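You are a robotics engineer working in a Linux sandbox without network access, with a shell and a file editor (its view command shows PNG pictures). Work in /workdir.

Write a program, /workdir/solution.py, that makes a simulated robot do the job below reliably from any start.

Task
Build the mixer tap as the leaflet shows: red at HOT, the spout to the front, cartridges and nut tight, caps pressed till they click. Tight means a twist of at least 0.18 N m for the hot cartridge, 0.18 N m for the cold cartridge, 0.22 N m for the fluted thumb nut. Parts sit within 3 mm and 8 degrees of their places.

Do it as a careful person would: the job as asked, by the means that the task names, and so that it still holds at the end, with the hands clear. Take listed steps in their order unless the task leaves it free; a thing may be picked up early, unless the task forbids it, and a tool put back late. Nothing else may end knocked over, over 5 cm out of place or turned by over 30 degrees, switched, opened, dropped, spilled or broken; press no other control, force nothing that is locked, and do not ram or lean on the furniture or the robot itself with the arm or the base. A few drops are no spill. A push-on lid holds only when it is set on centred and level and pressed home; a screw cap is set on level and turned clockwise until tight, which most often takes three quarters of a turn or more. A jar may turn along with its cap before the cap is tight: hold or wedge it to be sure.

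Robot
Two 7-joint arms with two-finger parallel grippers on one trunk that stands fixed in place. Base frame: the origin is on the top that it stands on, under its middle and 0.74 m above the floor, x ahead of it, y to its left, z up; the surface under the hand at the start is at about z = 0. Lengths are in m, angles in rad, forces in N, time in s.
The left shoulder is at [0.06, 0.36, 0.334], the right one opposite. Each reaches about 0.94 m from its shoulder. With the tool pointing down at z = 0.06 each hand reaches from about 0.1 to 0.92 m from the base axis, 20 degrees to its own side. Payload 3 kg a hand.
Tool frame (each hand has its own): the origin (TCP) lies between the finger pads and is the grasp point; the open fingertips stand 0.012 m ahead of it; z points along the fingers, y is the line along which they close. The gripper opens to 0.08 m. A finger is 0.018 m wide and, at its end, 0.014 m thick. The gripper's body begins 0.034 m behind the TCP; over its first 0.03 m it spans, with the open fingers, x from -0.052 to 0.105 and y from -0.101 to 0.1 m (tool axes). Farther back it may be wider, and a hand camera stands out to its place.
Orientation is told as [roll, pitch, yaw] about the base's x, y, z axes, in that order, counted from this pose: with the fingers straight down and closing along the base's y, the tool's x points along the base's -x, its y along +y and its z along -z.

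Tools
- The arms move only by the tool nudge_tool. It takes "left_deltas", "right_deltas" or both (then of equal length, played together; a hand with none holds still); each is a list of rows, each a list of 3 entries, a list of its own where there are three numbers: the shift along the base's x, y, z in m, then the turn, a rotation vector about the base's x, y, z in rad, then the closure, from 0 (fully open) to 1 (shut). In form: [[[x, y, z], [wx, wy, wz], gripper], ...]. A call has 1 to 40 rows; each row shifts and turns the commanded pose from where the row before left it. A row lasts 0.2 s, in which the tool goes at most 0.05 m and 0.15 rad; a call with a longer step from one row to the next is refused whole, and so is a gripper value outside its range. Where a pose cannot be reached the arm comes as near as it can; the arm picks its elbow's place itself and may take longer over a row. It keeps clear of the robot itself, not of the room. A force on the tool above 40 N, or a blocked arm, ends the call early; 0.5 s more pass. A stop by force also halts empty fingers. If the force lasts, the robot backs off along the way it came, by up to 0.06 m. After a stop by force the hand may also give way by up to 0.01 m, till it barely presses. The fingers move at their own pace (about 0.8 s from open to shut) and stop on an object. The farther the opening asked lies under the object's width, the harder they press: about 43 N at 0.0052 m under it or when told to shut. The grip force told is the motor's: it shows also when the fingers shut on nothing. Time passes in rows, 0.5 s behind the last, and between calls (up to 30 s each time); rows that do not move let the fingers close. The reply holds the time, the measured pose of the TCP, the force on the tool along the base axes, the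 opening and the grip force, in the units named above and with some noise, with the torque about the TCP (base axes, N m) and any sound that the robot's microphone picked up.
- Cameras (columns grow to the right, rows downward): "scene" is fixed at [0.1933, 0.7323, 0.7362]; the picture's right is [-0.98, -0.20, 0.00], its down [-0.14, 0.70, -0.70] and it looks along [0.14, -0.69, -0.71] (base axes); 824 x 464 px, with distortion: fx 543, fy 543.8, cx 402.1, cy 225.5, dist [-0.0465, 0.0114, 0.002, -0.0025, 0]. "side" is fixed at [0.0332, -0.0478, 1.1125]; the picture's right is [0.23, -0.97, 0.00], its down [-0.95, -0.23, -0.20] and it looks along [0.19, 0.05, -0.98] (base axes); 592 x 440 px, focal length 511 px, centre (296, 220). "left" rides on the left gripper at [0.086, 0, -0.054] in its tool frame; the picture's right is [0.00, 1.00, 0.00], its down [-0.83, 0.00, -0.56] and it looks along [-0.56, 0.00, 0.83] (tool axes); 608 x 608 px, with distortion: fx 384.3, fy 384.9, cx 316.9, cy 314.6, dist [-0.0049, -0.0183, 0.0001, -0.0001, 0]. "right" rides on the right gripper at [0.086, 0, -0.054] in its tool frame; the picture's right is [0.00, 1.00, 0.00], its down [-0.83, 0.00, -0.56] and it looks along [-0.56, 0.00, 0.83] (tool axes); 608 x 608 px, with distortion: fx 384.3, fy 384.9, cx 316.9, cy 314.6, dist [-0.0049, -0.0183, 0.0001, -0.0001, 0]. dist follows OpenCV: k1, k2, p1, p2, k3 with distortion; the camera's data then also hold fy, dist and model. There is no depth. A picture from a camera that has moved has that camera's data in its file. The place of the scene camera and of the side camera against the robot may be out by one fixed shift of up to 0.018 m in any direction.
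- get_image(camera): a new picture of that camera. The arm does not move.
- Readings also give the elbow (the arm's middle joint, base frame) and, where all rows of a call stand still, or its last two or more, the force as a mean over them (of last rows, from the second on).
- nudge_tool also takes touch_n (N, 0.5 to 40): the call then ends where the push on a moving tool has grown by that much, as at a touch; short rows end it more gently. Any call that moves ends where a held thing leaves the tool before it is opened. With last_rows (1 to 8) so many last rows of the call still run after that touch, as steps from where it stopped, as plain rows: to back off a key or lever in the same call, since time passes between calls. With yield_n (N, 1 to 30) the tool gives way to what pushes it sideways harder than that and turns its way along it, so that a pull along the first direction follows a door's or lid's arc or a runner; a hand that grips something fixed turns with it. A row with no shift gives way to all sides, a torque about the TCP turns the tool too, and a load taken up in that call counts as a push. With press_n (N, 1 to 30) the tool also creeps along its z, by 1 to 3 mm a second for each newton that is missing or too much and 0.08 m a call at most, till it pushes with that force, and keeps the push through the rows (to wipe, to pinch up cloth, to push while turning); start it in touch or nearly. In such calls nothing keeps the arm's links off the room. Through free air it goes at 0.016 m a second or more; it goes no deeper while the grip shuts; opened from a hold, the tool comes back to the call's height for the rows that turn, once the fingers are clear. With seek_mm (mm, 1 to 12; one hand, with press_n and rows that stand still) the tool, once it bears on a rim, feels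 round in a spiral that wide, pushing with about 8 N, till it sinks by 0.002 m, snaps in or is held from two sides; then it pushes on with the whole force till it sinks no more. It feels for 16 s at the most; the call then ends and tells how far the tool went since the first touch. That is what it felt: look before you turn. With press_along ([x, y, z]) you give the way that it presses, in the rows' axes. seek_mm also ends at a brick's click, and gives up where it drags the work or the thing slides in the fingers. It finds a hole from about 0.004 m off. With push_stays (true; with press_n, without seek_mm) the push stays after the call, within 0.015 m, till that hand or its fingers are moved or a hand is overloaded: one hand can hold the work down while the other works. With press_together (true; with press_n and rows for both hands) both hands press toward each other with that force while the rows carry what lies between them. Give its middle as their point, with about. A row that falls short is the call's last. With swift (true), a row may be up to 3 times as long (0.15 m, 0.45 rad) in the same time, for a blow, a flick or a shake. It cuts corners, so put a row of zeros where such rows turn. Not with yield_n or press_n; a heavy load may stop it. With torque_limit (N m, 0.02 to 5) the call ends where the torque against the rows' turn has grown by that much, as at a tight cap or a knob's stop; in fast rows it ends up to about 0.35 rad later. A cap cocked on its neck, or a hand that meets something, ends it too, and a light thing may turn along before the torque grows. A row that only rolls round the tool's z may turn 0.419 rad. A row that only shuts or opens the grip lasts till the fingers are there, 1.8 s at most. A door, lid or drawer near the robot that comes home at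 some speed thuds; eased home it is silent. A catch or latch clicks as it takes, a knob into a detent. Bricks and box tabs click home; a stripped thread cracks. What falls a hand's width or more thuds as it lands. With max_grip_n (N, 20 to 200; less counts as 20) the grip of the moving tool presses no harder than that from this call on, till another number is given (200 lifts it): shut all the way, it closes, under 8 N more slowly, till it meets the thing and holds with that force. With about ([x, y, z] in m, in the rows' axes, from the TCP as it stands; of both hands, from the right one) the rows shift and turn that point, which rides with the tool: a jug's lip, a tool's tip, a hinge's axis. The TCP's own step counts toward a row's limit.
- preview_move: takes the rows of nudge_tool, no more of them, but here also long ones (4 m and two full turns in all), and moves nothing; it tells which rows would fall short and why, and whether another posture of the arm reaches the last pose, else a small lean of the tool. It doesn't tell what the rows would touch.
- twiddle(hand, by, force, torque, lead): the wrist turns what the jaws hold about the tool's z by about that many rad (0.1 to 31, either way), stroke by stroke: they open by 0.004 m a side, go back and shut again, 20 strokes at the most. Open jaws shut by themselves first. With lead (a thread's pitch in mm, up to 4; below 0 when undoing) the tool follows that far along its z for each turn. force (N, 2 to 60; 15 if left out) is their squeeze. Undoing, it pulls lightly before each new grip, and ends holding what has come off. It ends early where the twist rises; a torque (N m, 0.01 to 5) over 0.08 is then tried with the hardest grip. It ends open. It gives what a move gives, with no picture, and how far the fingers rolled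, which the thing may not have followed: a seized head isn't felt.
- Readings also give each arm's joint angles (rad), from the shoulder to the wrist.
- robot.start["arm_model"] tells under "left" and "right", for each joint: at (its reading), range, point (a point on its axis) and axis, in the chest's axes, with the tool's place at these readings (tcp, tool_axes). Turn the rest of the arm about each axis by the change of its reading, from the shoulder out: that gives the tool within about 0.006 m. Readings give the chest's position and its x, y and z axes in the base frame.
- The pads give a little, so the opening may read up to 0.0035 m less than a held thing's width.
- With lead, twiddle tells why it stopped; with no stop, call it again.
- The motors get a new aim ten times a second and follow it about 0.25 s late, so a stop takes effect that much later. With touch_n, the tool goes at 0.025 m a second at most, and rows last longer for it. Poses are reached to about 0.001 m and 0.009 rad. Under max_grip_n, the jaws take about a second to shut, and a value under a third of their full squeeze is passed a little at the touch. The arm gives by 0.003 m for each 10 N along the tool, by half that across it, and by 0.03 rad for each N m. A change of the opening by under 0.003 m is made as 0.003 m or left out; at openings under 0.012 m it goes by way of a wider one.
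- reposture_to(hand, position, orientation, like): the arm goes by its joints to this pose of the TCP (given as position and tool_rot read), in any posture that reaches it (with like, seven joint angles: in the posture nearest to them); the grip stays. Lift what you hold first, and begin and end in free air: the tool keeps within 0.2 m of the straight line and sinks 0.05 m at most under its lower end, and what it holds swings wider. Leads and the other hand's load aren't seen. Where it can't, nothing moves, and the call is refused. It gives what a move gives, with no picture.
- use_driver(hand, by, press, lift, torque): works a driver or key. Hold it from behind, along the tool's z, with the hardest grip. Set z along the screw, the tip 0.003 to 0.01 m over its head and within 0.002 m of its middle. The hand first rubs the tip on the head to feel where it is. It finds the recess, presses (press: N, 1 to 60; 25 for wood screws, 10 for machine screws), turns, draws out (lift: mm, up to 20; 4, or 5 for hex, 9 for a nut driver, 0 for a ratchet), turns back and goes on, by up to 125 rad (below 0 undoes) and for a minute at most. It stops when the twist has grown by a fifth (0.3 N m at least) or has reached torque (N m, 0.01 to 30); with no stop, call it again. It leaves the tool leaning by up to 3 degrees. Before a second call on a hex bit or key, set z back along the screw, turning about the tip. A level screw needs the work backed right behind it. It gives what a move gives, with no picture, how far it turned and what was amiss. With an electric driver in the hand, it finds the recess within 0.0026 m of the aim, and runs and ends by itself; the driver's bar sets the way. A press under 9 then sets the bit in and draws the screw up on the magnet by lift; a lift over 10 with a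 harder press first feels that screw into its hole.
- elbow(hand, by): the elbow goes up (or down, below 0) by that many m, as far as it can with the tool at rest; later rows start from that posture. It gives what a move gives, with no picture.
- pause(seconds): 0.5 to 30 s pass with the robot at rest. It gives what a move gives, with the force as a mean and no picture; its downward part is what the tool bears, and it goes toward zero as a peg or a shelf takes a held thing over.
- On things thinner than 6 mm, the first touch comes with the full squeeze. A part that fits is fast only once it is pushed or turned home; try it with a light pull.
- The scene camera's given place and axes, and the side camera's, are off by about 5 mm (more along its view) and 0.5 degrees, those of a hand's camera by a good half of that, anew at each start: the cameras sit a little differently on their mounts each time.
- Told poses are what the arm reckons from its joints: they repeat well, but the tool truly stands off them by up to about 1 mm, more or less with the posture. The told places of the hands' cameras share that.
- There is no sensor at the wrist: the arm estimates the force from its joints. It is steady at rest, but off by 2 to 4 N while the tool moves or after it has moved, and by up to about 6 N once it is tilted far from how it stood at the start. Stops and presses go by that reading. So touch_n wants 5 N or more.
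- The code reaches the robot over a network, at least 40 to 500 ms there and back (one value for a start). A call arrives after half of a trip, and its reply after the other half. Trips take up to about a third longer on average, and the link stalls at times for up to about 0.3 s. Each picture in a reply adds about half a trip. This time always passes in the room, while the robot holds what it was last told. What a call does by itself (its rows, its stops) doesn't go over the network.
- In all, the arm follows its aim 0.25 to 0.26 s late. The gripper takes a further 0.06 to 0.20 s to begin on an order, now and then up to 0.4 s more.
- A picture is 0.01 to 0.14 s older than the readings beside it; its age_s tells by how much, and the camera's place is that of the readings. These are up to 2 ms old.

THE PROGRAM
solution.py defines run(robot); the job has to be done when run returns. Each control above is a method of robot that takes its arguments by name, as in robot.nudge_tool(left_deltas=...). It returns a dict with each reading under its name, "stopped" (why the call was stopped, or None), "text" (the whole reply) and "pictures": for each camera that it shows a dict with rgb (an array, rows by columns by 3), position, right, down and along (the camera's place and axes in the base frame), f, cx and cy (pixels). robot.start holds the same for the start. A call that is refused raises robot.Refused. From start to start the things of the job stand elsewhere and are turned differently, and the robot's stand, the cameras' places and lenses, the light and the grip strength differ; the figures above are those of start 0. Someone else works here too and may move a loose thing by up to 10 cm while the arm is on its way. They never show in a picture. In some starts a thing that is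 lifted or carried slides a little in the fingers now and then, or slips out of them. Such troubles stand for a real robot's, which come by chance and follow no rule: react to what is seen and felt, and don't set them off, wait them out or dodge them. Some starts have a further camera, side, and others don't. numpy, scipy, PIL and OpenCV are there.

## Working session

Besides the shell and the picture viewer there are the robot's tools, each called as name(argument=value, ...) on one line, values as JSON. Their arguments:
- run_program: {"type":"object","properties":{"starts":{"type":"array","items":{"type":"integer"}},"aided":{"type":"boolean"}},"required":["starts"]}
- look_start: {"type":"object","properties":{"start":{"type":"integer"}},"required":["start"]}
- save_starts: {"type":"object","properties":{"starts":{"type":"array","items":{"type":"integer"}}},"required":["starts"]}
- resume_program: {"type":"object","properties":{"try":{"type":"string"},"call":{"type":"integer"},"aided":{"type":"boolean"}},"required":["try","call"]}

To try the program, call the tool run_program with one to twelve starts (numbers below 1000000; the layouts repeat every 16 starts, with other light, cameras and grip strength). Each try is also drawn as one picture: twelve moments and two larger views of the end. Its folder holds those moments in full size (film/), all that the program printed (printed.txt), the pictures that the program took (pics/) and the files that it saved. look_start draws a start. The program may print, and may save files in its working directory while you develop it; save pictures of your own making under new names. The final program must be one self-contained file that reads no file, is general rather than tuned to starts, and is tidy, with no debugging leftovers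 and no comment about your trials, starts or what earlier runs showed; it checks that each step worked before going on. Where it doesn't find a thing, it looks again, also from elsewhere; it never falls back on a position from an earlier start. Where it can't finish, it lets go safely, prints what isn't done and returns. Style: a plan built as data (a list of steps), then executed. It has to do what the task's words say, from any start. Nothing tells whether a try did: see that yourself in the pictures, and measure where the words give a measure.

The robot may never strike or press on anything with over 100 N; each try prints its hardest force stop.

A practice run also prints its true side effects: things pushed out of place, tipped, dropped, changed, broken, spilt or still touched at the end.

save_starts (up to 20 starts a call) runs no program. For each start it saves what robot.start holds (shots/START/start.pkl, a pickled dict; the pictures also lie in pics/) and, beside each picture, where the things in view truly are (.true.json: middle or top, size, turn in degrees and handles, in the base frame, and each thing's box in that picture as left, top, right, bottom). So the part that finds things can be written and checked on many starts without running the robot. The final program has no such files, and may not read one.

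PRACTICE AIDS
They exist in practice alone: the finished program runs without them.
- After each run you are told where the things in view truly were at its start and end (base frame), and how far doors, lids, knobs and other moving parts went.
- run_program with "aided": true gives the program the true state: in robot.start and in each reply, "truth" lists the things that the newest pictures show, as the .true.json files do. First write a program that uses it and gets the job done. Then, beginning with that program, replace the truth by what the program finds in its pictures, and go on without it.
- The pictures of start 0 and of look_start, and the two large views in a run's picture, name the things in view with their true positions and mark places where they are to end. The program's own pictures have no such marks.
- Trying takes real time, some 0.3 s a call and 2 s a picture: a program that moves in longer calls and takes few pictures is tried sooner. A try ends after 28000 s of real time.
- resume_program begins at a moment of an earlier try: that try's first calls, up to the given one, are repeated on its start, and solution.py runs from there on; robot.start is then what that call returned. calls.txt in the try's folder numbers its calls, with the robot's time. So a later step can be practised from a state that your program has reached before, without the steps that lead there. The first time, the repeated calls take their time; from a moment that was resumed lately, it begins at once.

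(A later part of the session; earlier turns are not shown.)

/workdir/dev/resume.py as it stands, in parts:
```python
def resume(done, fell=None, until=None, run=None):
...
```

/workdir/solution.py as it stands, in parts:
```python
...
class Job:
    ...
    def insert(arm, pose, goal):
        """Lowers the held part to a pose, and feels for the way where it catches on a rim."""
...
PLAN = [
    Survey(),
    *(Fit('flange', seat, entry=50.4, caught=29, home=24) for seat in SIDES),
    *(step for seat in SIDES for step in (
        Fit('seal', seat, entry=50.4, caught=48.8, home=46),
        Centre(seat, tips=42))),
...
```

View /workdir/runs/064_start124/film.png

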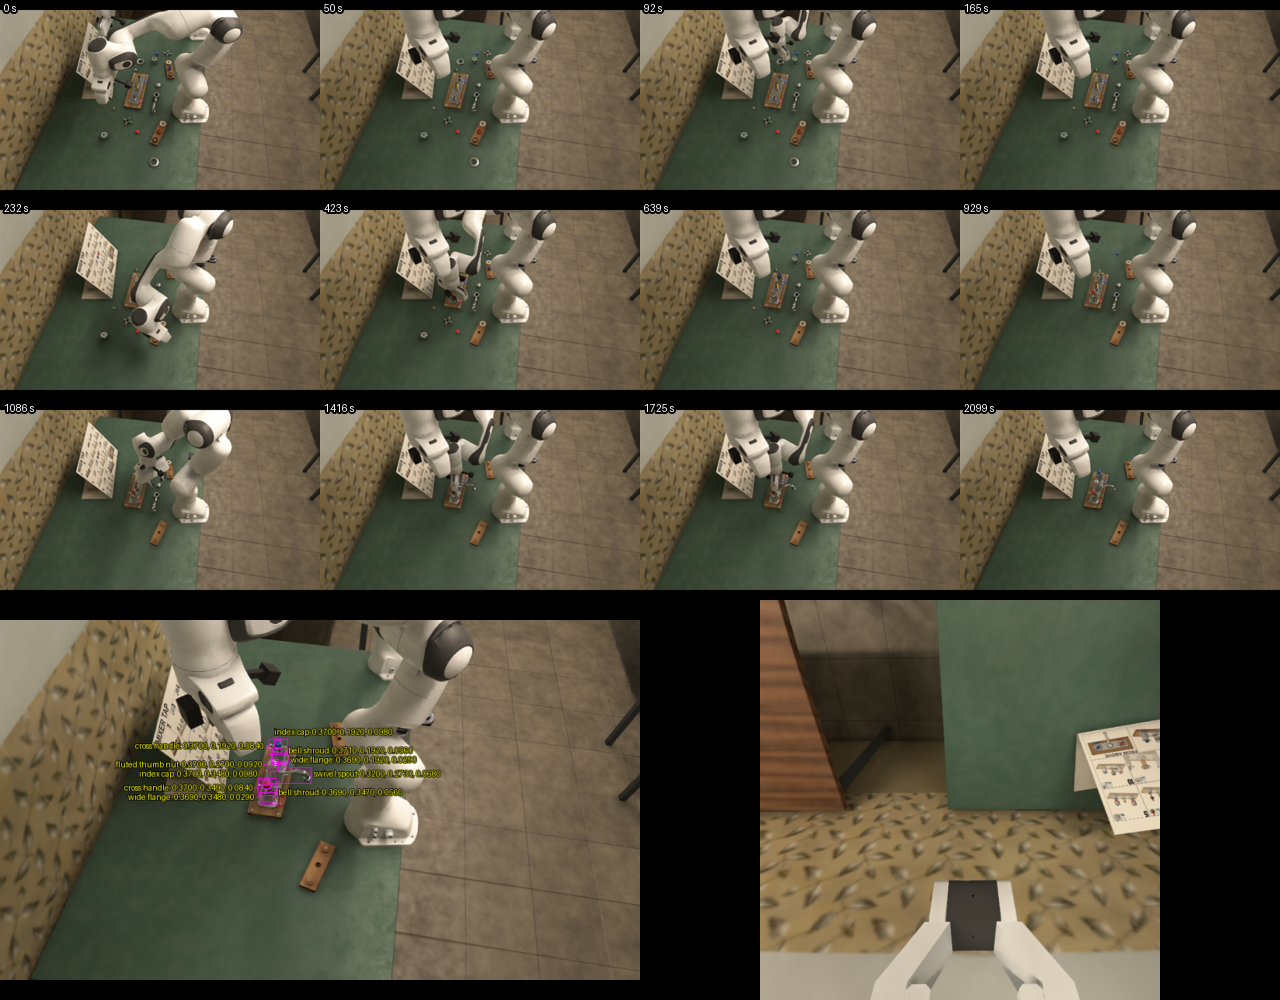

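```bash
cd /workdir && md5sum solution.py tmp/final_C.py && diff -r src tmp/src_C; tail -60 solution.py; cat dev/resume.py; cat dev/mk.sh
```

```text
4176aad9af28f0dcf7d063b42f5c7c9d  solution.py
3713141314dfde2b4882730075917a75  tmp/final_C.py
diff -r src/70_job.py tmp/src_C/70_job.py
14d13
<         self.troubles = Counter()  # the tries that each step has used up
diff -r src/75_steps.py tmp/src_C/75_steps.py
174c174
<     slack: float    # how far off it may be at first; a degree more after each try
---
>     slack: float
182c182
<         for slack in np.minimum(self.slack + job.troubles[self] + np.arange(4), 6):
---
>         for slack in self.slack + np.arange(4):
diff -r src/80_plan.py tmp/src_C/80_plan.py
22c22
<     Fit('spout', 'middle', entry=93.6, caught=52, home=45, yaw=np.pi + np.radians(3.5)),
---
>     Fit('spout', 'middle', entry=93.6, caught=52, home=45, yaw=np.pi + np.radians(3)),
25c25
<     Swivel(offset=2.7, slack=2),  # tightening the nut drags the spout back by about as much
---
>     Swivel(offset=3, slack=2),  # tightening the nut drags the spout back by about as much
27c27
<     Swivel(offset=0, slack=2.5, clamped=True)]
---
>     Swivel(offset=0, slack=6, clamped=True)]
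34,35c34,35
<     number = 0
<     while number < len(PLAN) and max(job.troubles.values(), default=0) < TRIES:
---
>     number, troubles = 0, Counter()
>     while number < len(PLAN) and max(troubles.values(), default=0) < TRIES:
46c46
<             job.troubles[step] += trouble.weight
---
>             troubles[number] += trouble.weight
        note(job, 'step', str(step))
        try:
            job.recover()
            step.do(job)
            job.refused.clear()
            number += 1
        except Trouble as trouble:
            print(f'While trying to {step}: {trouble}.')
            note(job, 'trouble', str(step), str(trouble))
            job.troubles[step] += trouble.weight
            if isinstance(trouble, Undone):
                number = max(earlier for earlier in range(number) if not isinstance(PLAN[earlier], Swivel))
    job.finish()
    print(f'Not done: {"; ".join(map(str, PLAN[number:]))}.' if number < len(PLAN) else 'The tap is built.')
    robot.close()


def resume(done, fell=None, until=None, run=None):
    "Practice only: takes the first steps as done."
    steps = PLAN[1:done]
    class Again(Survey):
        def do(self, job):
            for arm in job.arms:
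                arm.opening = float(arm.read('width'))
            for arm in sorted(job.arms, key=lambda a: a.pose.at[2]):
                arm.leave()
            job.room.settle_round(job.find_board())
            job.calibrate(job.use(job.arms[0]))
            for s in steps:
                if isinstance(s, Fit):
                    job.room.fitted[s.seat, s.home] = Part(KINDS[s.part], point(job.room.board.seat(s.seat), s.home * MM), job.room.board.yaw + s.yaw)
                if isinstance(s, (Tighten, Press)):
                    job.topmost().foot[2] = s.home * MM
            job.survey()
            job.first_views = old_views(job, run); print(len(job.first_views), "old views")
            if fell is not None:
                job.room.fell_near = np.array(fell) * MM
    PLAN[:] = [Again()] + PLAN[done:until]


def old_views(job, run):
    import glob, json
    out = []
    for f in sorted(glob.glob(f'/workdir/runs/{run}/pics/0[0-5]*.json'))[1:]:
        c = json.load(open(f)); arm = next((a for a in job.arms if f.endswith(a.side + '.json')), None)
        if arm and '/000' not in f and 0.35 < c['position'][2] < 0.41:
            c['rgb'] = cv2.imread(f[:-4] + 'png')[:, :, ::-1]
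            v = View(c, arm.mount, 0.08, arm); at = v.from_tool(np.zeros(3))
            _, lean, yaw = Rotation.from_matrix((v.from_tool(np.eye(3)) - at).T @ FINGERS_DOWN).as_euler('xyz')
            v.pose = Pose(at, yaw, lean); out.append(v)
    return out
_T = PLAN[29]
resume(30, None, None, 'none')
class Once:
    n = 0
    def __str__(s): return 'tighten again'
    def do(s, job):
        s.n += 1
        if s.n > 1: _T.do(job)
PLAN.insert(1, Once())


def resume(done, fell=None, until=None, run=None):
    "Practice only: takes the first steps as done."
    steps = PLAN[1:done]
    class Again(Survey):
        def do(self, job):
            for arm in job.arms:
                arm.opening = float(arm.read('width'))
            for arm in sorted(job.arms, key=lambda a: a.pose.at[2]):
                arm.leave()
            job.room.settle_round(job.find_board())
            job.calibrate(job.use(job.arms[0]))
            for s in steps:
                if isinstance(s, Fit):
                    job.room.fitted[s.seat, s.home] = Part(KINDS[s.part], point(job.room.board.seat(s.seat), s.home * MM), job.room.board.yaw + s.yaw)
                if isinstance(s, (Tighten, Press)):
                    job.topmost().foot[2] = s.home * MM
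            job.survey()
            job.first_views = old_views(job, run); print(len(job.first_views), "old views")
            if fell is not None:
                job.room.fell_near = np.array(fell) * MM
    PLAN[:] = [Again()] + PLAN[done:until]


def old_views(job, run):
    import glob, json
    out = []
    for f in sorted(glob.glob(f'/workdir/runs/{run}/pics/0[0-5]*.json'))[1:]:
        c = json.load(open(f)); arm = next((a for a in job.arms if f.endswith(a.side + '.json')), None)
        if arm and '/000' not in f and 0.35 < c['position'][2] < 0.41:
            c['rgb'] = cv2.imread(f[:-4] + 'png')[:, :, ::-1]
            v = View(c, arm.mount, 0.08, arm); at = v.from_tool(np.zeros(3))
            _, lean, yaw = Rotation.from_matrix((v.from_tool(np.eye(3)) - at).T @ FINGERS_DOWN).as_euler('xyz')
            v.pose = Pose(at, yaw, lean); out.append(v)
    return out
#!/bin/bash
cd /workdir; cat src/00_head.py dev/spy.py $(ls src/*.py | tail -n +2) > solution.py; python -m py_compile solution.py && wc -l solution.py
```

```bash
cd /workdir && wc -l src/* && cat src/70_job.py
```

```text
    77 src/00_head.py
   164 src/10_geom.py
   255 src/20_view.py
   268 src/30_parts.py
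    78 src/35_edges.py
   176 src/37_fallen.py
   165 src/40_room.py
   125 src/45_sift.py
   328 src/50_arm.py
   247 src/60_grasp.py
   489 src/70_job.py
   199 src/75_steps.py
    51 src/80_plan.py
  2622 total
# ---------------------------------------------------------------- the job

class Job:
    """The two arms, the room, and the things that the steps are made of."""

    def __init__(self, robot):
        self.link = Link(robot)
        left, right = (robot.start[f'{side}_position'][1] for side in ('left', 'right'))
        self.room = Room((min(right - 0.12, -0.5), max(left + 0.12, 0.5)), np.array([[0.5, -1.0], [0.5, 1.0]]))
        self.arms = [Arm(self.link, self.room, side) for side in ('left', 'right')][::1 if left + right > 0 else -1]
        self.arms[0].other, self.arms[1].other = self.arms[::-1]
        self.room.shoulders = [arm.chain.shoulder for arm in self.arms]
        self.refused = []
        self.troubles = Counter()  # the tries that each step has used up
        self.first_views = []
        self.last_fall = None

    def use(self, arm):
        """Makes this the working arm, with the other out of its way."""
        self.arms = [arm, arm.other]
        arm.other.rest()
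        return arm

    # -- finding

    def find_board(self):
        between = np.mean([self.link.robot.start[f'{arm.side}_position'][1] for arm in self.arms])
        for aside, yaw in grid([0, 0.2, -0.2], [0, 0.8]):
            target = np.array([0.34, between + aside, 0])
            for arm in self.arms:
                for view in arm.look_at(target, 0.44, yaw):
                    board = spot_board(view, target)
                    if board:
                        return board
        raise Trouble('the board does not show')

    def calibrate(self, arm):
        """Learns how an arm's camera sits, and where that arm finds the board."""
        board, views = self.room.board, []
        for along, distance, yaw, leans in (
                (0, 0.32, 0, (0.6, 0.45, 0.75, 0.3)), (0.05, 0.24, -1.4, (0, 0.15, 0.3)),
                (-0.06, 0.24, -0.5, (0.6, 0.45, 0.75, 0.3)), (0.06, 0.24, 0.5, (0, 0.15, 0.3, 0.5)),
                (-0.05, 0.24, 1.5, (0.2, 0, 0.4)), (0, 0.24, 2.7, (0, 0.2))):
            tag(self, 'cal')
            views += arm.look_at(board.place([LABEL_AT[0], along, LABEL_AT[2]]), distance, yaw, leans)
        arm.mount, arm.board = fit_mount_and_board(views, board)
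        self.room.board = arm.board
        note(self, 'mount', arm.side, arm.mount, (arm.board.xy, arm.board.yaw))

    def look_over(self, targets, distance, yaw=0.0, leans=STRAIGHT_DOWN):
        """Views of points on the table, each from the nearer arm if it can."""
        views, waiting = [], dict(enumerate(targets))
        for arm, nearer_only in zip(self.arms + self.arms[:1], (True, False, False)):
            if arm.board is None:
                self.calibrate(self.use(arm))
            tag(self, 'tile')
            for key, at in list(waiting.items()):
                if not nearer_only or norm(at - arm.chain.shoulder) <= norm(at - arm.other.chain.shoulder):
                    for view in self.use(arm).look_at(at, distance, yaw, leans):
                        views.append(view)
                        del waiting[key]
        return views

    def look_round(self, target, distance, first):
        """Views of a point from three sides, the first at one of these leans; from farther off where it must be."""
        views = []
        for yaw, leans in ((0, first), (1.8, SLANTING), (-1.8, SLANTING)):
            views += self.look_over([target], distance, yaw, leans) or self.look_over([target], 0.39, yaw, leans)
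        return views

    def loose(self):
        """How many parts of each kind are still to be fitted."""
        fitted = [part.kind for part in self.room.fitted.values()]
        return {kind: kind.count - fitted.count(kind) for kind in KINDS.values() if fitted.count(kind) < kind.count}

    def missing(self):
        return [kind for kind, count in self.loose().items() if len(self.room.of_kind(kind)) < count]

    def survey(self, shift=0.0, yaw=0.0):
        middle = self.room.board.xy[1]
        targets = [np.array([x, middle + y + shift, 0]) for y in (-0.39, -0.13, 0.13, 0.39) for x in (0.2, 0.5)]
        views = self.look_over(targets, 0.38, yaw)
        leaflet = None if self.room.racks else find_leaflet(views, self.room.board)
        if leaflet is not None:
            self.room.leaflet = leaflet
        self.room.take_stock(views, Area([0.33, middle], TABLE_HALF, 1.5 * MM), self.loose())
        return views

    def sift(self, views, near, reach, changes=()):
        """Looks in some views for the missing parts, however they may lie, and measures its finds from close by."""
        room = self.room
        for kind in self.missing():
            ground = Ground(room, near, reach)
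            guesses = [guess for guess in locate(room.discounted(views, kind, 0.5), kind, ground)
                       if all(norm((guess.middle - known.foot)[:2]) > 7 * MM for known in room.parts)]
            for guess in (guess for guess in guesses[:3] if guess.score > 0.7 * guesses[0].score > 0):
                close = self.look_round(guess.middle, 0.22, SLANTING)
                if len(close) > 1:
                    part = inspect(room.discounted(close, kind, 0.9), guess, ground)
                    part.score = pose_score(room.discounted(close, kind, 0.5), kind, ground, 0.6, True)(
                        part.middle[None], part.axes[None])[0] + newness(changes, part)
                    note(self, 'new', kind.name, part.score, newness(changes, part), part.middle)
                    note(self, 'sift', kind.name, guess.score, part.score, part.middle, np.degrees(part.tilt), part.foot, part.axes)
                    if part.score > (0.72 if kind.height > 30 else 0.8):
                        room.parts.append(part.settled())
                        break
                    part.score -= 0.07 * np.log(np.max(reach) / NEAR_FALL)  # a wide search turns up more likenesses
                    room.doubtful.append(part)

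    def search_round(self, near, upright):
        """Looks for what is missing round a place, where it may be taken to stand upright or not."""
        target = point(near, 0)
        if upright:
            views = self.look_over([target], 0.36, 0.6) + self.look_over([target], 0.3, -0.6)
            self.room.take_stock(views, Area(near[:2], 0.24, 1.5 * MM), self.loose())
        if self.missing():
            views = self.look_round(target, 0.34, STRAIGHT_DOWN)
            for reach in (FAR_FALL, NEAR_FALL):
                self.sift(views, near, reach)

    def look_again(self):
        """Views of what has changed between the known things since the first survey."""
        changes = []
        for earlier in self.first_views:
            with suppress(OutOfReach):
                arm = self.use(earlier.arm)
                arm.travel(earlier.pose)
                arm.set_opening(FULL_OPENING)
                changes.append(Change(arm.look(), earlier))
        return replace(self.room, mirages=[]).discounted(changes, None, 0)

    def search(self):
        """Looks for what is missing over the whole table: among what has changed, and then from new sides."""
        if self.missing():
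            middle, changes = [0.33, self.room.board.xy[1]], self.look_again()
            for part in self.room.doubtful:
                part.score += newness(changes, part)
            self.sift(changes, middle, TABLE_HALF, changes)
            for shift, yaw in takewhile(lambda _: self.missing(), ((0.06, 0.6), (-0.06, -0.6))):
                self.sift(self.survey(shift, yaw), middle, TABLE_HALF, changes)

    def find(self, kind):
        """The loose parts of a kind. Where one is missing it is looked for, and at worst the best guess is taken."""
        room = self.room
        if kind in self.missing():
            self.search()
        if kind in self.missing():
            guesses = [part for part in room.doubtful if part.kind is kind and part.score > 0.38]
            room.parts += sorted(guesses, key=lambda part: part.score)[-1:]
            room.mirages = [part for part in room.mirages if guesses and isinstance(part, Fallen)]
        room.doubtful.clear()
        if not room.of_kind(kind):
            raise Trouble(f'no {kind.name} is to be seen')
        return room.of_kind(kind)

    # -- taking

    def come_down(self, way):
        """Goes to an approach's gate, and makes sure that the arm reaches its pose from there."""
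        arm = self.use(way.arm)
        self.refused.append(way)
        arm.travel(way.gate)
        if not arm.can_glide(way.pose.level(min(way.gate.at[2], way.pose.at[2] + LOOK_HEIGHT)), way.pose):
            raise OutOfReach(f'the {arm.side} arm cannot reach down there')
        self.refused.pop()
        arm.way = way

    def lose(self, part, why):
        """Forgets where a part was taken to be, so that it is looked for again."""
        self.room.parts.remove(part)
        if isinstance(part, Fallen):
            self.room.fell_near = part.middle
        else:
            self.room.lost_near = part.foot
        raise Trouble(why)

    def look_closely(self, arm, part, hold):
        """Measures an upright part from just over it, and returns the pose at which to take it."""
        tag(self, 'pre ' + part.kind.name)
        view = arm.look()
        seen = refine(view, refine(view, part, 0.008), 1.5 * MM, 0, 0.15)
        note(self, 'pre', part.kind.name, part.foot, part.yaw, seen.foot, seen.yaw, seen.score, face_shows(view, seen))
        if face_shows(view, seen) < (0.13 if part.kind.tint is dark and not part.foot[2] else 0.3):
            self.room.mirages.append(part)
            self.lose(part, f'the {part.kind.name} is not where it was')
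        part.foot, part.yaw = seen.foot, seen.yaw
        pose = hold.pose(part.foot, part.yaw)
        if self.room.gap(hand_at(pose, arm.opening), passed_round(part)) < 0:
            raise Trouble(f'the {part.kind.name} lies otherwise than it seemed')
        return pose

    def take(self, part, way, hold):
        """Closes the jaws on a part as planned."""
        arm, kind, upright = way.arm, part.kind, isinstance(part, Part)
        self.use(arm).set_opening(way.opening)
        self.come_down(way)
        arm.feel(way.pose.moved(LOOK_HEIGHT * UP), 8, 0.02)
        pose = self.look_closely(arm, part, hold) if upright else way.pose
        self.refused.append(way)
        arm.glide(pose.moved(0.03 * UP + max(0, kind.height * MM - pose.at[2] + part.foot[2]) * UP * 0.5), 0.02)
        if not self.reach(arm, pose, 2 if upright else max(2, 0.1 * kind.height)):
            self.lose(part, f'the hand met something on its way down to the {kind.name}')
        arm.set_opening(0.0, kind.grip)
        if not hold.fits(arm.read('width')) or arm.read('grip_force') < 8:
            self.room.mirages += [] if upright or arm.read('width') > hold.narrowest() else [part]
            arm.set_opening(way.opening)
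            self.lose(part, f'the jaws did not close on the {kind.name} as they should')
        self.refused.pop()
        self.room.parts.remove(part)
        self.room.mirages = [other for other in self.room.mirages if other.kind is not kind]
        foot = (part.foot - arm.read('position')) @ arm.measured_axes() * [1, 0, 1]
        arm.hold = replace(hold, foot=foot) if upright else hold
        return arm

    @staticmethod
    def reach(arm, pose, slack=2):
        """Goes gently down to a pose. False where something stops the hand more than so many mm above it."""
        return any(arm.feel(pose, step=step) or arm.read('position')[2] < pose.at[2] + slack * MM
                   for step in (4 * MM, 2 * MM))

    # -- setting down

    def deliver(self, arm, goal):
        """Sets the held part at its goal and lets go. Returns the part as it then stands."""
        hold, name, home = arm.hold, arm.hold.kind.name, goal.foot(arm, goal.home)
        if hold.kind.squashed and arm.read('width') < (hold.kind.width - 2) * MM:  # it drops home as it springs round
            goal = replace(goal, home=goal.entry + MM, caught=goal.entry + 4 * MM)
        way = delivery(arm, hold, goal, self.refused)
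        if way is None:
            raise Trouble(f'the {arm.side} hand cannot bring the {name} to its place')
        low = hold.foot_at(way.pose.at, way.pose.axes)[2]
        over = way.pose.moved((goal.entry + 6 * MM - low) * UP)
        tag(self, 'carry ' + name)
        if not arm.carry(over, way.pose):
            note(self, 'high', name)
            arm.leave()
            self.come_down(way)
            arm.glide(over, 0.02)
        arm.way = way
        tag(self, 'insert ' + name)
        self.insert(arm, way.pose, goal)
        height = arm.foot_height()
        note(self, 'in', name, height, low)
        if height > goal.caught and goal.entry > goal.home and arm.feel(arm.pose.moved(5 * MM * UP), 8, MM):
            arm.hold = replace(hold, loose=hold.loose or bool(hold.kind.under))  # it may be upside down
            raise Trouble(f'the {name} did not go onto its place')
        upright = Part(hold.kind, home, way.pose.yaw + hold.twist)
        part = hold.fallen.moved(arm.pose.at, arm.axes) if hold.fallen else upright
        arm.hold = None
        arm.set_opening(way.opening)
        arm.glide(arm.pose.level(max(way.pose.at[2] + 0.04, goal.entry + 0.03)), 0.02)
        return part

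    @staticmethod
    def insert(arm, pose, goal):
        """Lowers the held part to a pose, and feels for the way where it catches on a rim."""
        low = arm.hold.foot_at(pose.at, pose.axes)[2]
        arm.feel(pose.moved(-0.5 * MM * UP), step=2 * MM)
        if goal.push:
            arm.feel(pose.moved(-4.5 * MM * UP), goal.push, 1.5 * MM)
        elif arm.foot_height() > low + 2 * MM:
            arm.feel(pose.moved(-0.5 * MM * UP), 9, 1.5 * MM)
        if arm.foot_height() > min(goal.caught, low + 3 * MM) and goal.entry > goal.home:
            arm.nudge([arm.row()] * 3, press_n=10, seek_mm=4, press_along=[0, 0, -1])
            arm.take_measured_pose()
            if arm.foot_height() > low + MM:
                arm.feel(arm.pose.moved((low - arm.foot_height()) * UP), max(9, goal.push), 1.5 * MM)

    def put_aside(self, arm, spared=()):
        """Stands the held part on the bare table, off some spared ground, where it is easy to take again."""
        kind, loose, room = arm.hold.kind, arm.hold.loose, self.room
        home = max(0.0, MM - hand_at(arm.hold.pose(np.zeros(3), 0), arm.hold.openings()[1])[:, 2].min())
        area = Area([0.41, room.board.xy[1]], (0.21, 0.54), 0.03)
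        feet = area.points(0.0)[room.open_table(area)].astype(float)
        own, other = (norm(feet[:, :2] - one.chain.shoulder[:2], axis=1) for one in (arm, arm.other))
        feet = feet[(own > 0.3) & (own < 0.7) & (other > 0.25)]
        free = np.minimum(gap_to_posts(feet[:, None], [*room.posts(), *spared]),
                          room.gap_to_furniture(feet[:, None]) - 0.02)
        handy = np.minimum(free, 0.11) - 0.1 * norm(feet - arm.pose.level(0).at, axis=1)
        for suits, foot in product((righting_test(self.arms, arm.hold), None), feet[np.argsort(-handy)[:60]]):
            covered = {yaw: foot + kind.footprint(yaw) for yaw in np.arange(18) * np.pi / 9}
            yaws = [yaw for yaw, points in covered.items()
                    if min(room.gap(points), gap_to_posts(points, spared)) > 0.02]
            yaws = [yaw for yaw in yaws if not suits or suits(foot, yaw)]
            goal = Goal(lambda _: foot[:2], home, home + 6 * MM, home, yaws)
            if delivery(arm, arm.hold, goal, self.refused):
                part = self.deliver(arm, goal)
                arm.leave()
                if isinstance(part, Fallen) and kind.under and part.on_edge():  # no picture tells which face is its top
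                    room.parts.append(part.on_edge())
                else:
                    self.search_round(foot, upright=not loose)
                return
        raise Trouble('there is no free place on the table')

    def move_neighbour(self, part):
        """Puts aside a neighbour that keeps the hands from a part. False where that is of no help."""
        def way_without(*others):
            room.parts = [one for one in everything if one not in others]
            way, _ = choose_grasp(self.arms, part, None, self.refused)
            room.parts = everything
            return way

        room, everything = self.room, self.room.parts
        near = [other for other in everything
                if other is not part and gap_to_posts(part.foot[None], other.posts()) < 0.16]
        freed = near and way_without(*near)
        if freed:
            near.sort(key=lambda other: gap_to_posts(hand_at(freed.pose, freed.opening), other.posts()))
            for other in chain(filter(way_without, near), near):
                way, hold = choose_grasp(self.arms, other, None, self.refused)
                if way:
                    self.put_aside(self.take(other, way, hold), [post(part.foot, 0.14, 1.0)])
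                    return True
        return False

    def turn_spout_from(self, part):
        """Turns the spout away from over a part. False where that is of no help."""
        spout = self.spout()
        if spout is None:
            return False
        former, front = spout.yaw, self.room.board.yaw + np.pi
        away = np.copysign(SPOUT_PLAY, wrap(front - bearing(part.foot - spout.foot)))
        for yaw in (front + away, front - away):
            spout.yaw = yaw
            way, _ = choose_grasp(self.arms, part, None, self.refused)
            spout.yaw = former
            if way:
                self.swivel(yaw)
                return True
        return False

    def make_room(self, part):
        """Does the next thing that may let a hand get at a part."""
        room, why = self.room, f'no hand can get at the {part.kind.name}'
        if self.move_neighbour(part) or self.turn_spout_from(part):
            return
        if isinstance(part, Part):  # a fallen one may also be taken off its middle
            room.parts[room.parts.index(part)] = Fallen(part.kind, part.foot, turn(UP, part.yaw))
        elif self.refused:
            self.refused.clear()
            raise Trouble(why)
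        else:
            room.mirages.append(part)
            self.lose(part, why)

    def fetch(self, kind, goal):
        """The arm that holds a part of this kind so that it can bring it to the goal."""
        for _ in range(6):
            parts = sorted(self.find(kind), key=lambda part: norm(part.foot[:2] - goal.spot(self.arms[0])))
            fallen = [(None, part) for part in parts if isinstance(part, Fallen)]
            standing = [part for part in parts if isinstance(part, Part)]
            for wanted, part in chain(fallen, product((goal, None), standing)):
                way, hold = choose_grasp(self.arms, part, wanted, self.refused)
                if way:
                    note(self, 'plan', kind.name, way.arm.side, way.pose, way.opening, way.cost, wanted is None)
                    arm = self.take(part, way, hold)
                    if wanted:
                        return arm
                    self.put_aside(arm)
                    break
            else:
                self.make_room(parts[0])
        for part in self.room.of_kind(kind):
            if isinstance(part, Fallen):
                self.room.mirages.append(part)
                self.lose(part, f'what looks like the {kind.name} does not come to stand')
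        raise Trouble(f'no hand can bring the {kind.name} to its place')

    # -- working on the tap

    def topmost(self):
        return list(self.room.fitted.values())[-1]

    def unseat(self, why):
        """Counts the part that was fitted last as loose again, where it stands."""
        self.room.parts.append(self.room.fitted.popitem()[1])
        raise Undone(why)

    def stand_over(self, spot, yaws, opening, around, extra=lambda way: 0):
        """Brings a hand, fingers straight down, to over a spot (as its arm finds it) where it works on some parts."""
        ways = [approach(arm, Pose(spot(arm), yaw), [opening], around) for arm in self.arms for yaw in yaws]
        way = cheapest((way for way in ways if way and not like_any(way.arm, way.pose, self.refused)),
                       lambda way: extra(way) + 0.3 * (way.arm is not self.arms[0]))
        if way is None:
            self.refused.clear()
            raise Trouble('no hand reaches the place')
        self.use(way.arm).set_opening(opening)
        self.come_down(way)
        return way

    def swivel(self, yaw):
        """Turns the spout on its post to this yaw, with its tube between the jaws."""
        def tube(arm, by=0.0):
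            return point(arm.board.seat('middle'), spout.foot[2]) + turn(UP, spout.yaw + by) @ SPOUT_TUBE

        def arc(way):
            return [Pose(tube(way.arm, by), way.pose.yaw + by) for by in np.linspace(0, wrap(yaw - spout.yaw), 5)[1:]]

        spout = self.spout()
        way = self.stand_over(tube, [spout.yaw, spout.yaw + np.pi], 0.028, [spout],
                              lambda way: way.arm.posture(arc(way)[-1])[1])
        arm = way.arm
        tag(self, 'swivel')
        self.refused.append(way)
        arm.glide(way.pose.moved(0.03 * UP), 0.02)
        if not arm.can_glide(way.pose, *arc(way)) or not self.reach(arm, way.pose):
            raise Trouble('the hand does not come down round the spout')
        self.refused.pop()
        arm.set_opening(0.019)
        for pose in arc(way):
            arm.glide(pose, 4 * MM)
        arm.set_opening(0.0, 20)
        arm.set_opening(way.opening)
        spout.yaw, arm.way = yaw, None
        arm.leave()

    def touch_top(self, seat, highest, lowest, opening):
        """The height at which the fingertips meet something on a seat; None where they meet nothing."""
        way = self.stand_over(lambda arm: point(arm.board.seat(seat), lowest + FINGERTIPS),
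                              self.room.board.yaw + np.arange(8) * np.pi / 4, opening, self.stack(seat))
        arm = way.arm
        arm.feel(way.pose.level(highest + FINGERTIPS), 8, 0.02)
        arm.feel(way.pose.moved(-2 * MM * UP), 9, 2 * MM)
        height = arm.read('position')[2] - FINGERTIPS
        arm.glide(arm.pose.moved(0.04 * UP), 0.02)
        return height if height > lowest else None

    def fallen_home(self, kind, seat, goal):
        """A part that has slipped over a seat and is found to have fallen onto it as it should, or None."""
        room, xy = self.room, self.room.board.seat(seat)
        near, self.last_fall = self.last_fall, None
        there = [part for part in room.of_kind(kind) if isinstance(part, Fallen) and norm(part.foot[:2] - xy) < 5 * MM]
        if near is None or norm(near[:2] - xy) > 0.04 or not (there or kind in self.missing()):
            return None
        room.parts = [part for part in room.parts if part not in there]
        top = (kind.face if kind.flats else kind.height) * MM
        seated = Part(kind, goal.foot(self.arms[0], goal.home), goal.yaws[0])
        if goal.entry > goal.home + top + 0.04:  # too deep beside the post for the fingertips
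            return seated if ring_sits(self.look_round(seated.foot, 0.22, SLANTING), seated.foot) else None
        through_it = [radius for radius, end in SEAT_PROFILES[seat] if end * MM > goal.home + top - 2 * MM]
        inside = max(through_it + [4]) + 2.5
        height = self.touch_top(seat, goal.entry + top + 0.013, goal.home + top - 3 * MM, 2 * inside * MM)
        note(self, 'felt', kind.name, height and height - top)
        if height and height - top < (goal.caught + MM if goal.push else goal.home + 2.5 * MM):
            return seated
        self.arms[0].leave()
        room.parts += there or ([Part(kind, goal.foot(self.arms[0], height - top), goal.yaws[0])] if height else [])
        return None

    def stack(self, seat):
        return [part for (where, _), part in self.room.fitted.items() if where == seat]

    def spout(self):
        """The spout, once it is on its post."""
        return next((part for part in self.stack('middle') if part.kind.nozzle), None)

    # -- after a trouble

    def recover(self):
        """Brings the working hand up empty, with what it held put aside, and looks for what was lost."""
        arm = self.arms[0]
        if arm.hold:
            self.put_aside(arm)
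        if arm.read('grip_force') > 8 and arm.read('width') > 0.5 * MM:  # what has slid may still hang in the jaws
            arm.set_opening(min(FULL_OPENING, float(arm.read('width')) + 0.015))
        arm.leave()
        fell, lost = self.room.fell_near, self.room.lost_near
        self.room.fell_near = self.room.lost_near = None
        if fell is not None:
            self.last_fall = fell
            self.search_round(fell, upright=False)
        if lost is not None:
            self.search_round(lost, upright=True)

    def finish(self):
        """Lets go of what is still held, on whatever is under it, and takes the hands away."""
        for arm in self.arms:
            with suppress(Trouble):
                if arm.hold:
                    arm.feel(arm.pose.moved(-arm.foot_height() * UP), step=5 * MM)
                    opening, arm.hold = arm.hold.openings()[1], None
                    arm.set_opening(opening)
            arm.hold = None
            with suppress(Trouble):
                arm.leave()
                arm.rest()
```

```bash
cd /workdir && cat src/75_steps.py src/80_plan.py; sed -n '640,720p' runs/064_start124/calls.txt | cut -c1-160
```

```text
# ---------------------------------------------------------------- the steps

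@dataclass(frozen=True)
class Survey:
    def __str__(self):
        return 'find the board and the parts'

    def do(self, job):
        job.room.settle_round(job.find_board())
        views = job.survey()
        job.search()
        job.first_views = [] if job.missing() else views


@dataclass(frozen=True)
class Fit:
    """Takes a part and sets it on a seat. Heights are those of its foot, in mm."""
    part: str
    seat: str
    entry: float
    caught: float
    home: float
    push: float = 0
    yaw: float = 0

    def __str__(self):
        return f'set the {self.part} on the {self.seat} seat'

    def do(self, job):
        kind = KINDS[self.part]
        count = kind.limbs or 18
        yaws = job.room.board.yaw + self.yaw + np.arange(count) * 2 * np.pi / count
        heights = self.entry * MM, self.caught * MM, self.home * MM
        goal = Goal(lambda arm: arm.board.seat(self.seat), *heights, yaws, self.push)
        part = job.fallen_home(kind, self.seat, goal) or job.deliver(job.fetch(kind, goal), goal)
        job.room.fitted[self.seat, self.home] = part
        tag(job, 'done ' + kind.name); job.arms[0].look()
        job.arms[0].leave()


@dataclass(frozen=True)
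class Centre:
    """Pinches a seal together with its seat from two sides, so that it cannot stay caught on the seat's rim."""
    seat: str
    tips: float     # the height of the fingertips

    def __str__(self):
        return f'centre the seal on the {self.seat} seat'

    def do(self, job):
        seal = job.topmost()
        for yaw in job.room.board.yaw + np.radians([45, 135]):
            job.arms[0].leave()
            way = job.stand_over(lambda arm: point(arm.board.seat(self.seat), self.tips * MM + FINGERTIPS),
                                 [yaw, yaw + np.pi], 46 * MM, job.stack(self.seat))
            arm = way.arm
            arm.glide(way.pose.moved(0.03 * UP), 0.02)
            if job.reach(arm, way.pose):
                arm.set_opening(0.0, seal.kind.grip)
                note(job, 'pinch', arm.read('width'))
                arm.set_opening(float(arm.read('width')) + 0.015)
            arm.glide(way.pose.moved(0.045 * UP), 0.02)
        tag(job, 'centred')
        sits = seal_sits(job.arms[0].look(), seal)
        job.arms[0].leave()
        if not sits:
            job.unseat('the seal does not sit as it should')


@dataclass(frozen=True)
class Tighten:
    """Screws the topmost part of a seat down until it is tight."""
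    seat: str
    grip: float     # the height of the grasp point over the part's foot
    home: float
    pitch: float
    torque: float

    def __str__(self):
        return f'tighten the part on the {self.seat} seat'

    @staticmethod
    def awkwardness(way):
        """The cost of a folded elbow, and of a wrist that has too little room for half a turn."""
        kinematics = way.arm.chain
        clockwise = -np.sign(kinematics.forward(way.joints)[3][6, 2])
        off_centre = way.joints[6] + clockwise * np.pi / 2 - (kinematics.low[6] + kinematics.high[6]) / 2
        return 5 * max(0, way.joints[3] - 2.6) + abs(off_centre)

    def screw(self, job, part, by):
        """Turns the part on by an angle, or off by one below 0. True where the twist rose to the torque."""
        count = part.kind.flats or 12
        way = job.stand_over(lambda arm: point(arm.board.seat(self.seat), part.foot[2] + self.grip * MM),
                             part.yaw + np.arange(count) * 2 * np.pi / count, (2 * part.kind.radius + 12) * MM,
                             job.stack(self.seat), self.awkwardness)
        arm = way.arm
        tag(job, 'tighten')
        job.refused.append(way)
        arm.glide(way.pose.moved(0.03 * UP), 0.02)
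        if not job.reach(arm, way.pose):
            raise Trouble(f'the hand does not come down round the {part.kind.name}')
        reply = arm.move('twiddle', hand=arm.side, by=by, force=20, torque=self.torque * (1 if by > 0 else 2),
                         lead=float(np.copysign(self.pitch, by)))
        arm.take_measured_pose()
        arm.opening = float(arm.read('width'))
        rolled = np.copysign(float(re.search(r'fingers rolled: (\S+)', reply['text'])[1]), by)
        part.foot[2] = max(self.home * MM, part.foot[2] - rolled / (2 * np.pi) * self.pitch * MM)
        note(job, 'twiddle', part.kind.name, rolled, part.foot[2], reply['stopped'])
        if arm.opening < way.opening - 5 * MM:
            arm.set_opening(way.opening)
        if 'passed its limit' in reply['text']:
            raise Trouble(f'the hand was stopped while turning the {part.kind.name}')
        job.refused.pop()
        arm.leave()
        return 'rose to the torque' in reply['text']

    def do(self, job):
        part, jams = job.topmost(), 0
        top = (self.home + part.kind.height) * MM
        for _ in range(20):
            if jams < 2 and self.screw(job, part, 3 * np.pi):
                height = job.touch_top(self.seat, top + 0.014, top - 3 * MM, 0.0)
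                job.arms[0].leave()
                note(job, 'gauge', part.kind.name, height and height - top)
                part.foot[2] = (height or top) - part.kind.height * MM
                if height and height < top + 1.8 * MM:
                    return
                jams += 1
        self.screw(job, part, -9.5 * np.pi)
        job.unseat(f'the {part.kind.name} does not come tight')


@dataclass(frozen=True)
class Press:
    """Presses the topmost part of a seat home with the fingertips."""
    seat: str
    opening: float
    home: float
    slack: float    # how far over its home it may end
    click: bool = False

    def __str__(self):
        return f'press the part on the {self.seat} seat home'

    def do(self, job):
        part = job.topmost()
        reach = (part.kind.height + 12) * MM
        way = job.stand_over(lambda arm: point(arm.board.seat(self.seat), self.home * MM + reach),
                             job.room.board.yaw + np.arange(8) * np.pi / 4, self.opening * MM, job.stack(self.seat))
        arm = way.arm
        tag(job, 'press ' + part.kind.name)
        arm.glide(way.pose.moved(0.02 * UP), 0.02)
        job.link.sounds.clear()
        arm.feel(way.pose.moved(0.5 * MM * UP), step=1.5 * MM)
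        for force in (10, 17, 24, 30, 36):
            arm.push(force)
            over = arm.read('position')[2] - way.pose.at[2]
            clicked = self.click and any('snap' in sound or 'click' in sound for sound in job.link.sounds)
            note(job, 'press', part.kind.name, self.home * MM + over, list(job.link.sounds), force)
            home = clicked or (abs(over) < self.slack * MM and force >= (30 if self.click else 24))
            if home:
                break
        arm.ease_off()
        arm.leave()
        if not home:
            job.unseat(f'the {part.kind.name} does not go home')
        part.foot[2] = self.home * MM


@dataclass(frozen=True)
class Swivel:
    """Turns the spout on its post until it points to the front, or by some degrees to the left of it."""
    offset: float
    slack: float    # how far off it may be at first; a degree more after each try
    clamped: bool = False  # under the tight nut, which a turn may loosen

    def __str__(self):
        return 'turn the spout to the front'

    def do(self, job):
        spout, wanted = job.spout(), job.room.board.yaw + np.pi + np.radians(self.offset)
        for slack in np.minimum(self.slack + job.troubles[self] + np.arange(4), 6):
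            arm = job.arms[0]
            tag(job, 'spout')
            views = arm.look_at(spout.foot + turn(UP, spout.yaw) @ (0.7 * SPOUT_TUBE), 0.2, 0, (0.6, 0.45, 0.75, 0.3))
            if not views:
                job.use(arm.other)
                continue
            seen = replace(spout, foot=point(arm.board.seat('middle'), spout.foot[2]))
            spout.yaw = refine(views[0], seen, yaw=0.5).yaw
            note(job, 'swivel', np.degrees(wrap(spout.yaw - wanted)), self.offset)
            if abs(wrap(spout.yaw - wanted)) < np.radians(slack):
                return
            job.swivel(wanted)
            if self.clamped:
                raise Undone('the spout had to be turned under the nut')
        raise Trouble('the spout does not turn to the front')


# ---------------------------------------------------------------- the plan

SIDES = ('hot', 'cold')
PLAN = [
    Survey(),
    *(Fit('flange', seat, entry=50.4, caught=29, home=24) for seat in SIDES),
    *(step for seat in SIDES for step in (
        Fit('seal', seat, entry=50.4, caught=48.8, home=46),
        Centre(seat, tips=42))),
    *(step for seat in SIDES for step in (
        Fit(f'{seat} cartridge', seat, entry=51, caught=48.5, home=45),
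        Tighten(seat, grip=27, home=41, pitch=1.5, torque=0.32))),
    *(Fit('bell', seat, entry=97.7, caught=39, home=34) for seat in SIDES),
    *(Fit('bush', seat, entry=97.7, caught=84, home=77) for seat in SIDES),
    *(step for seat in SIDES for step in (
        Fit('handle', seat, entry=97.7, caught=94, home=85, push=14),
        Press(seat, opening=13, home=77.4, slack=1))),
    *(step for seat, colour in zip(SIDES, ('red', 'blue')) for step in (
        Fit(f'{colour} cap', seat, entry=97.7, caught=95, home=93, push=10),
        Press(seat, opening=0, home=91.7, slack=0.6, click=True))),
    Fit('slip ring', 'middle', entry=93.6, caught=72, home=40),
    Fit('spout', 'middle', entry=93.6, caught=52, home=45, yaw=np.pi + np.radians(3.5)),
    Fit('slip ring', 'middle', entry=93.6, caught=81.5, home=77),
    Fit('nut', 'middle', entry=93.6, caught=91.7, home=88.9),
    Swivel(offset=2.7, slack=2),  # tightening the nut drags the spout back by about as much
    Tighten('middle', grip=15.5, home=82, pitch=1.25, torque=0.38),
    Swivel(offset=0, slack=2.5, clamped=True)]
TRIES = 8


def run(robot):
    robot = Spy(robot)
    job = Job(robot)
    number = 0
    while number < len(PLAN) and max(job.troubles.values(), default=0) < TRIES:
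        step = PLAN[number]
        note(job, 'step', str(step))
        try:
            job.recover()
            step.do(job)
            job.refused.clear()
            number += 1
        except Trouble as trouble:
            print(f'While trying to {step}: {trouble}.')
            note(job, 'trouble', str(step), str(trouble))
            job.troubles[step] += trouble.weight
            if isinstance(trouble, Undone):
                number = max(earlier for earlier in range(number) if not isinstance(PLAN[earlier], Swivel))
    job.finish()
    print(f'Not done: {"; ".join(map(str, PLAN[number:]))}.' if number < len(PLAN) else 'The tap is built.')
    robot.close()
640 1982.6 s twiddle
641 1984.0 s nudge_tool
642 1985.0 s nudge_tool
643 1986.6 s nudge_tool
644 1991.7 s reposture_to
645 1991.9 s preview_move
646 1993.1 s nudge_tool
647 1995.5 s nudge_tool
648 2042.2 s twiddle
649 2043.6 s nudge_tool
650 2044.5 s nudge_tool
651 2046.2 s nudge_tool
652 2051.4 s reposture_to
653 2051.6 s preview_move
654 2052.8 s nudge_tool
655 2055.1 s nudge_tool
656 2074.9 s twiddle
657 2076.3 s nudge_tool
658 2077.2 s nudge_tool
659 2079.3 s nudge_tool
660 2082.7 s reposture_to
661 2083.0 s preview_move
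662 2085.0 s nudge_tool
663 2088.1 s nudge_tool
664 2089.2 s nudge_tool
665 2090.2 s nudge_tool
666 2091.1 s nudge_tool
667 2094.8 s reposture_to
668 2095.0 s get_image
669 2098.4 s reposture_to
```

```bash
cd /workdir && grep -n twiddle runs/064_start124/calls.txt; for s in 125 126 127 128 129 130 131 132 133 134 138; do echo $s $(grep -c twiddle runs/064_start$s/calls.txt); done; ls runs/064_start124; cat runs/064_start124/printed.txt
```

```text
173:173 366.1 s twiddle
181:181 422.9 s twiddle
214:214 514.0 s twiddle
222:222 574.8 s twiddle
520:520 1230.3 s twiddle
528:528 1276.2 s twiddle
536:536 1321.7 s twiddle
544:544 1367.8 s twiddle
552:552 1416.5 s twiddle
560:560 1475.8 s twiddle
568:568 1521.0 s twiddle
576:576 1569.2 s twiddle
584:584 1619.1 s twiddle
592:592 1679.3 s twiddle
600:600 1725.1 s twiddle
608:608 1773.5 s twiddle
616:616 1822.0 s twiddle
624:624 1882.7 s twiddle
632:632 1931.8 s twiddle
640:640 1982.6 s twiddle
648:648 2042.2 s twiddle
656:656 2074.9 s twiddle
125 8
126 9
127 10
128 9
129 9
130 17
131 11
132 10
133 9
134 9
138 13
calls.txt
film
film.png
pics
printed.txt
solution.py
While trying to set the bush on the hot seat: the jaws did not close on the bush as they should.
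While trying to set the slip ring on the middle seat: the left hand cannot bring the slip ring to its place.
The tap is built.
```

```bash
cd /workdir && bash dev/mk.sh && cat dev/resume.py >> solution.py && cat >> solution.py <<'EOF'
_T = PLAN[28]
assert isinstance(_T, Tighten)
resume(29, None, None, 'none')
class Once:
    n = 0
    def __str__(s): return 'tighten again'
    def do(s, job):
        s.n += 1
        if s.n > 1: _T.do(job)
PLAN.insert(1, Once())
EOF
python -c "import solution; print([str(s) for s in solution.PLAN])"; ls runs/064_start124/film runs/064_start124/pics | tail -40
```

```text
2652 solution.py
['find the board and the parts', 'tighten again', 'turn the spout to the front']
279_left.json
279_left.png
296_left.json
296_left.png
312_left.json
312_left.png
320_left.json
320_left.png
322_left.json
322_left.png
327_left.json
327_left.png
342_left.json
342_left.png
360_left.json
360_left.png
393_left.json
393_left.png
423_left.json
423_left.png
453_right.json
453_right.png
485_left.json
485_left.png
498_left.json
498_left.png
500_left.json
500_left.png
505_left.json
505_left.png
522_left.json
522_left.png
538_right.json
538_right.png
554_right.json
554_right.png
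569_right.json
569_right.png
732_right.json
732_right.png
```

resume_program(try="064_start124", call=668)

```text
start 124: the program ran to its end; ended at 2454 s after 122 calls; force stops 1, the hardest at 40 N; side effects: none; picture: runs/065_start124/film.png
truly, at the start (base frame, m): wide flange middle [0.182, 0.711, 0.005], turned 38.0 degrees; seal ring middle [0.197, 0.593, 0.027], turned -104.0 degrees; bell shroud middle [0.479, 0.618, 0.022], turned 31.0 degrees; spindle bush middle [0.479, 0.426, 0.006], turned -64.0 degrees; cross handle middle [0.377, 0.495, 0.007], turned -106.0 degrees; slip ring middle [0.17, 0.489, 0.027], turned -104.0 degrees; wide flange middle [0.4, 0.025, 0.005], turned -94.0 degrees; seal ring middle [0.174, 0.12, 0.027], turned -75.0 degrees; bell shroud middle [0.303, 0.012, 0.022], turned 165.0 degrees; spindle bush middle [0.417, 0.105, 0.006], turned -148.0 degrees; cross handle middle [0.224, -0.087, 0.007], turned 179.0 degrees; slip ring middle [0.202, 0.016, 0.027], turned -75.0 degrees; swivel spout middle [0.239, 0.348, 0.023], turned 179.0 degrees; hot cartridge middle [0.183, 0.541, 0.034], turned -104.0 degrees; index cap middle [0.308, 0.553, 0.006], turned -78.0 degrees; cold cartridge middle [0.188, 0.068, 0.034], turned -75.0 degrees
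truly, at the end (base frame, m): wide flange middle [0.369, 0.192, 0.029], turned -42.0 degrees; bell shroud middle [0.369, 0.347, 0.056], turned 170.0 degrees; spindle bush middle [0.37, 0.348, 0.083], turned -87.0 degrees; cross handle middle [0.37, 0.349, 0.084], turned -179.0 degrees; wide flange middle [0.369, 0.348, 0.029], turned -92.0 degrees; seal ring middle [0.37, 0.348, 0.049], turned -161.0 degrees; bell shroud middle [0.371, 0.192, 0.056], turned -173.0 degrees; spindle bush middle [0.37, 0.192, 0.083], turned -127.0 degrees; cross handle middle [0.37, 0.192, 0.084], turned -91.0 degrees; slip ring middle [0.37, 0.27, 0.079], turned -90.0 degrees; swivel spout middle [0.32, 0.273, 0.068], turned -94.0 degrees; index cap middle [0.37, 0.348, 0.098], turned -119.0 degrees; cold cartridge middle [0.37, 0.192, 0.069], turned -38.0 degrees; index cap middle [0.37, 0.192, 0.098], turned 104.0 degrees; fluted thumb nut middle [0.37, 0.27, 0.092], turned 114.0 degrees
0 old views
While trying to turn the spout to the front: the spout had to be turned under the nut.
The tap is built.
real 389 cpu 8
```

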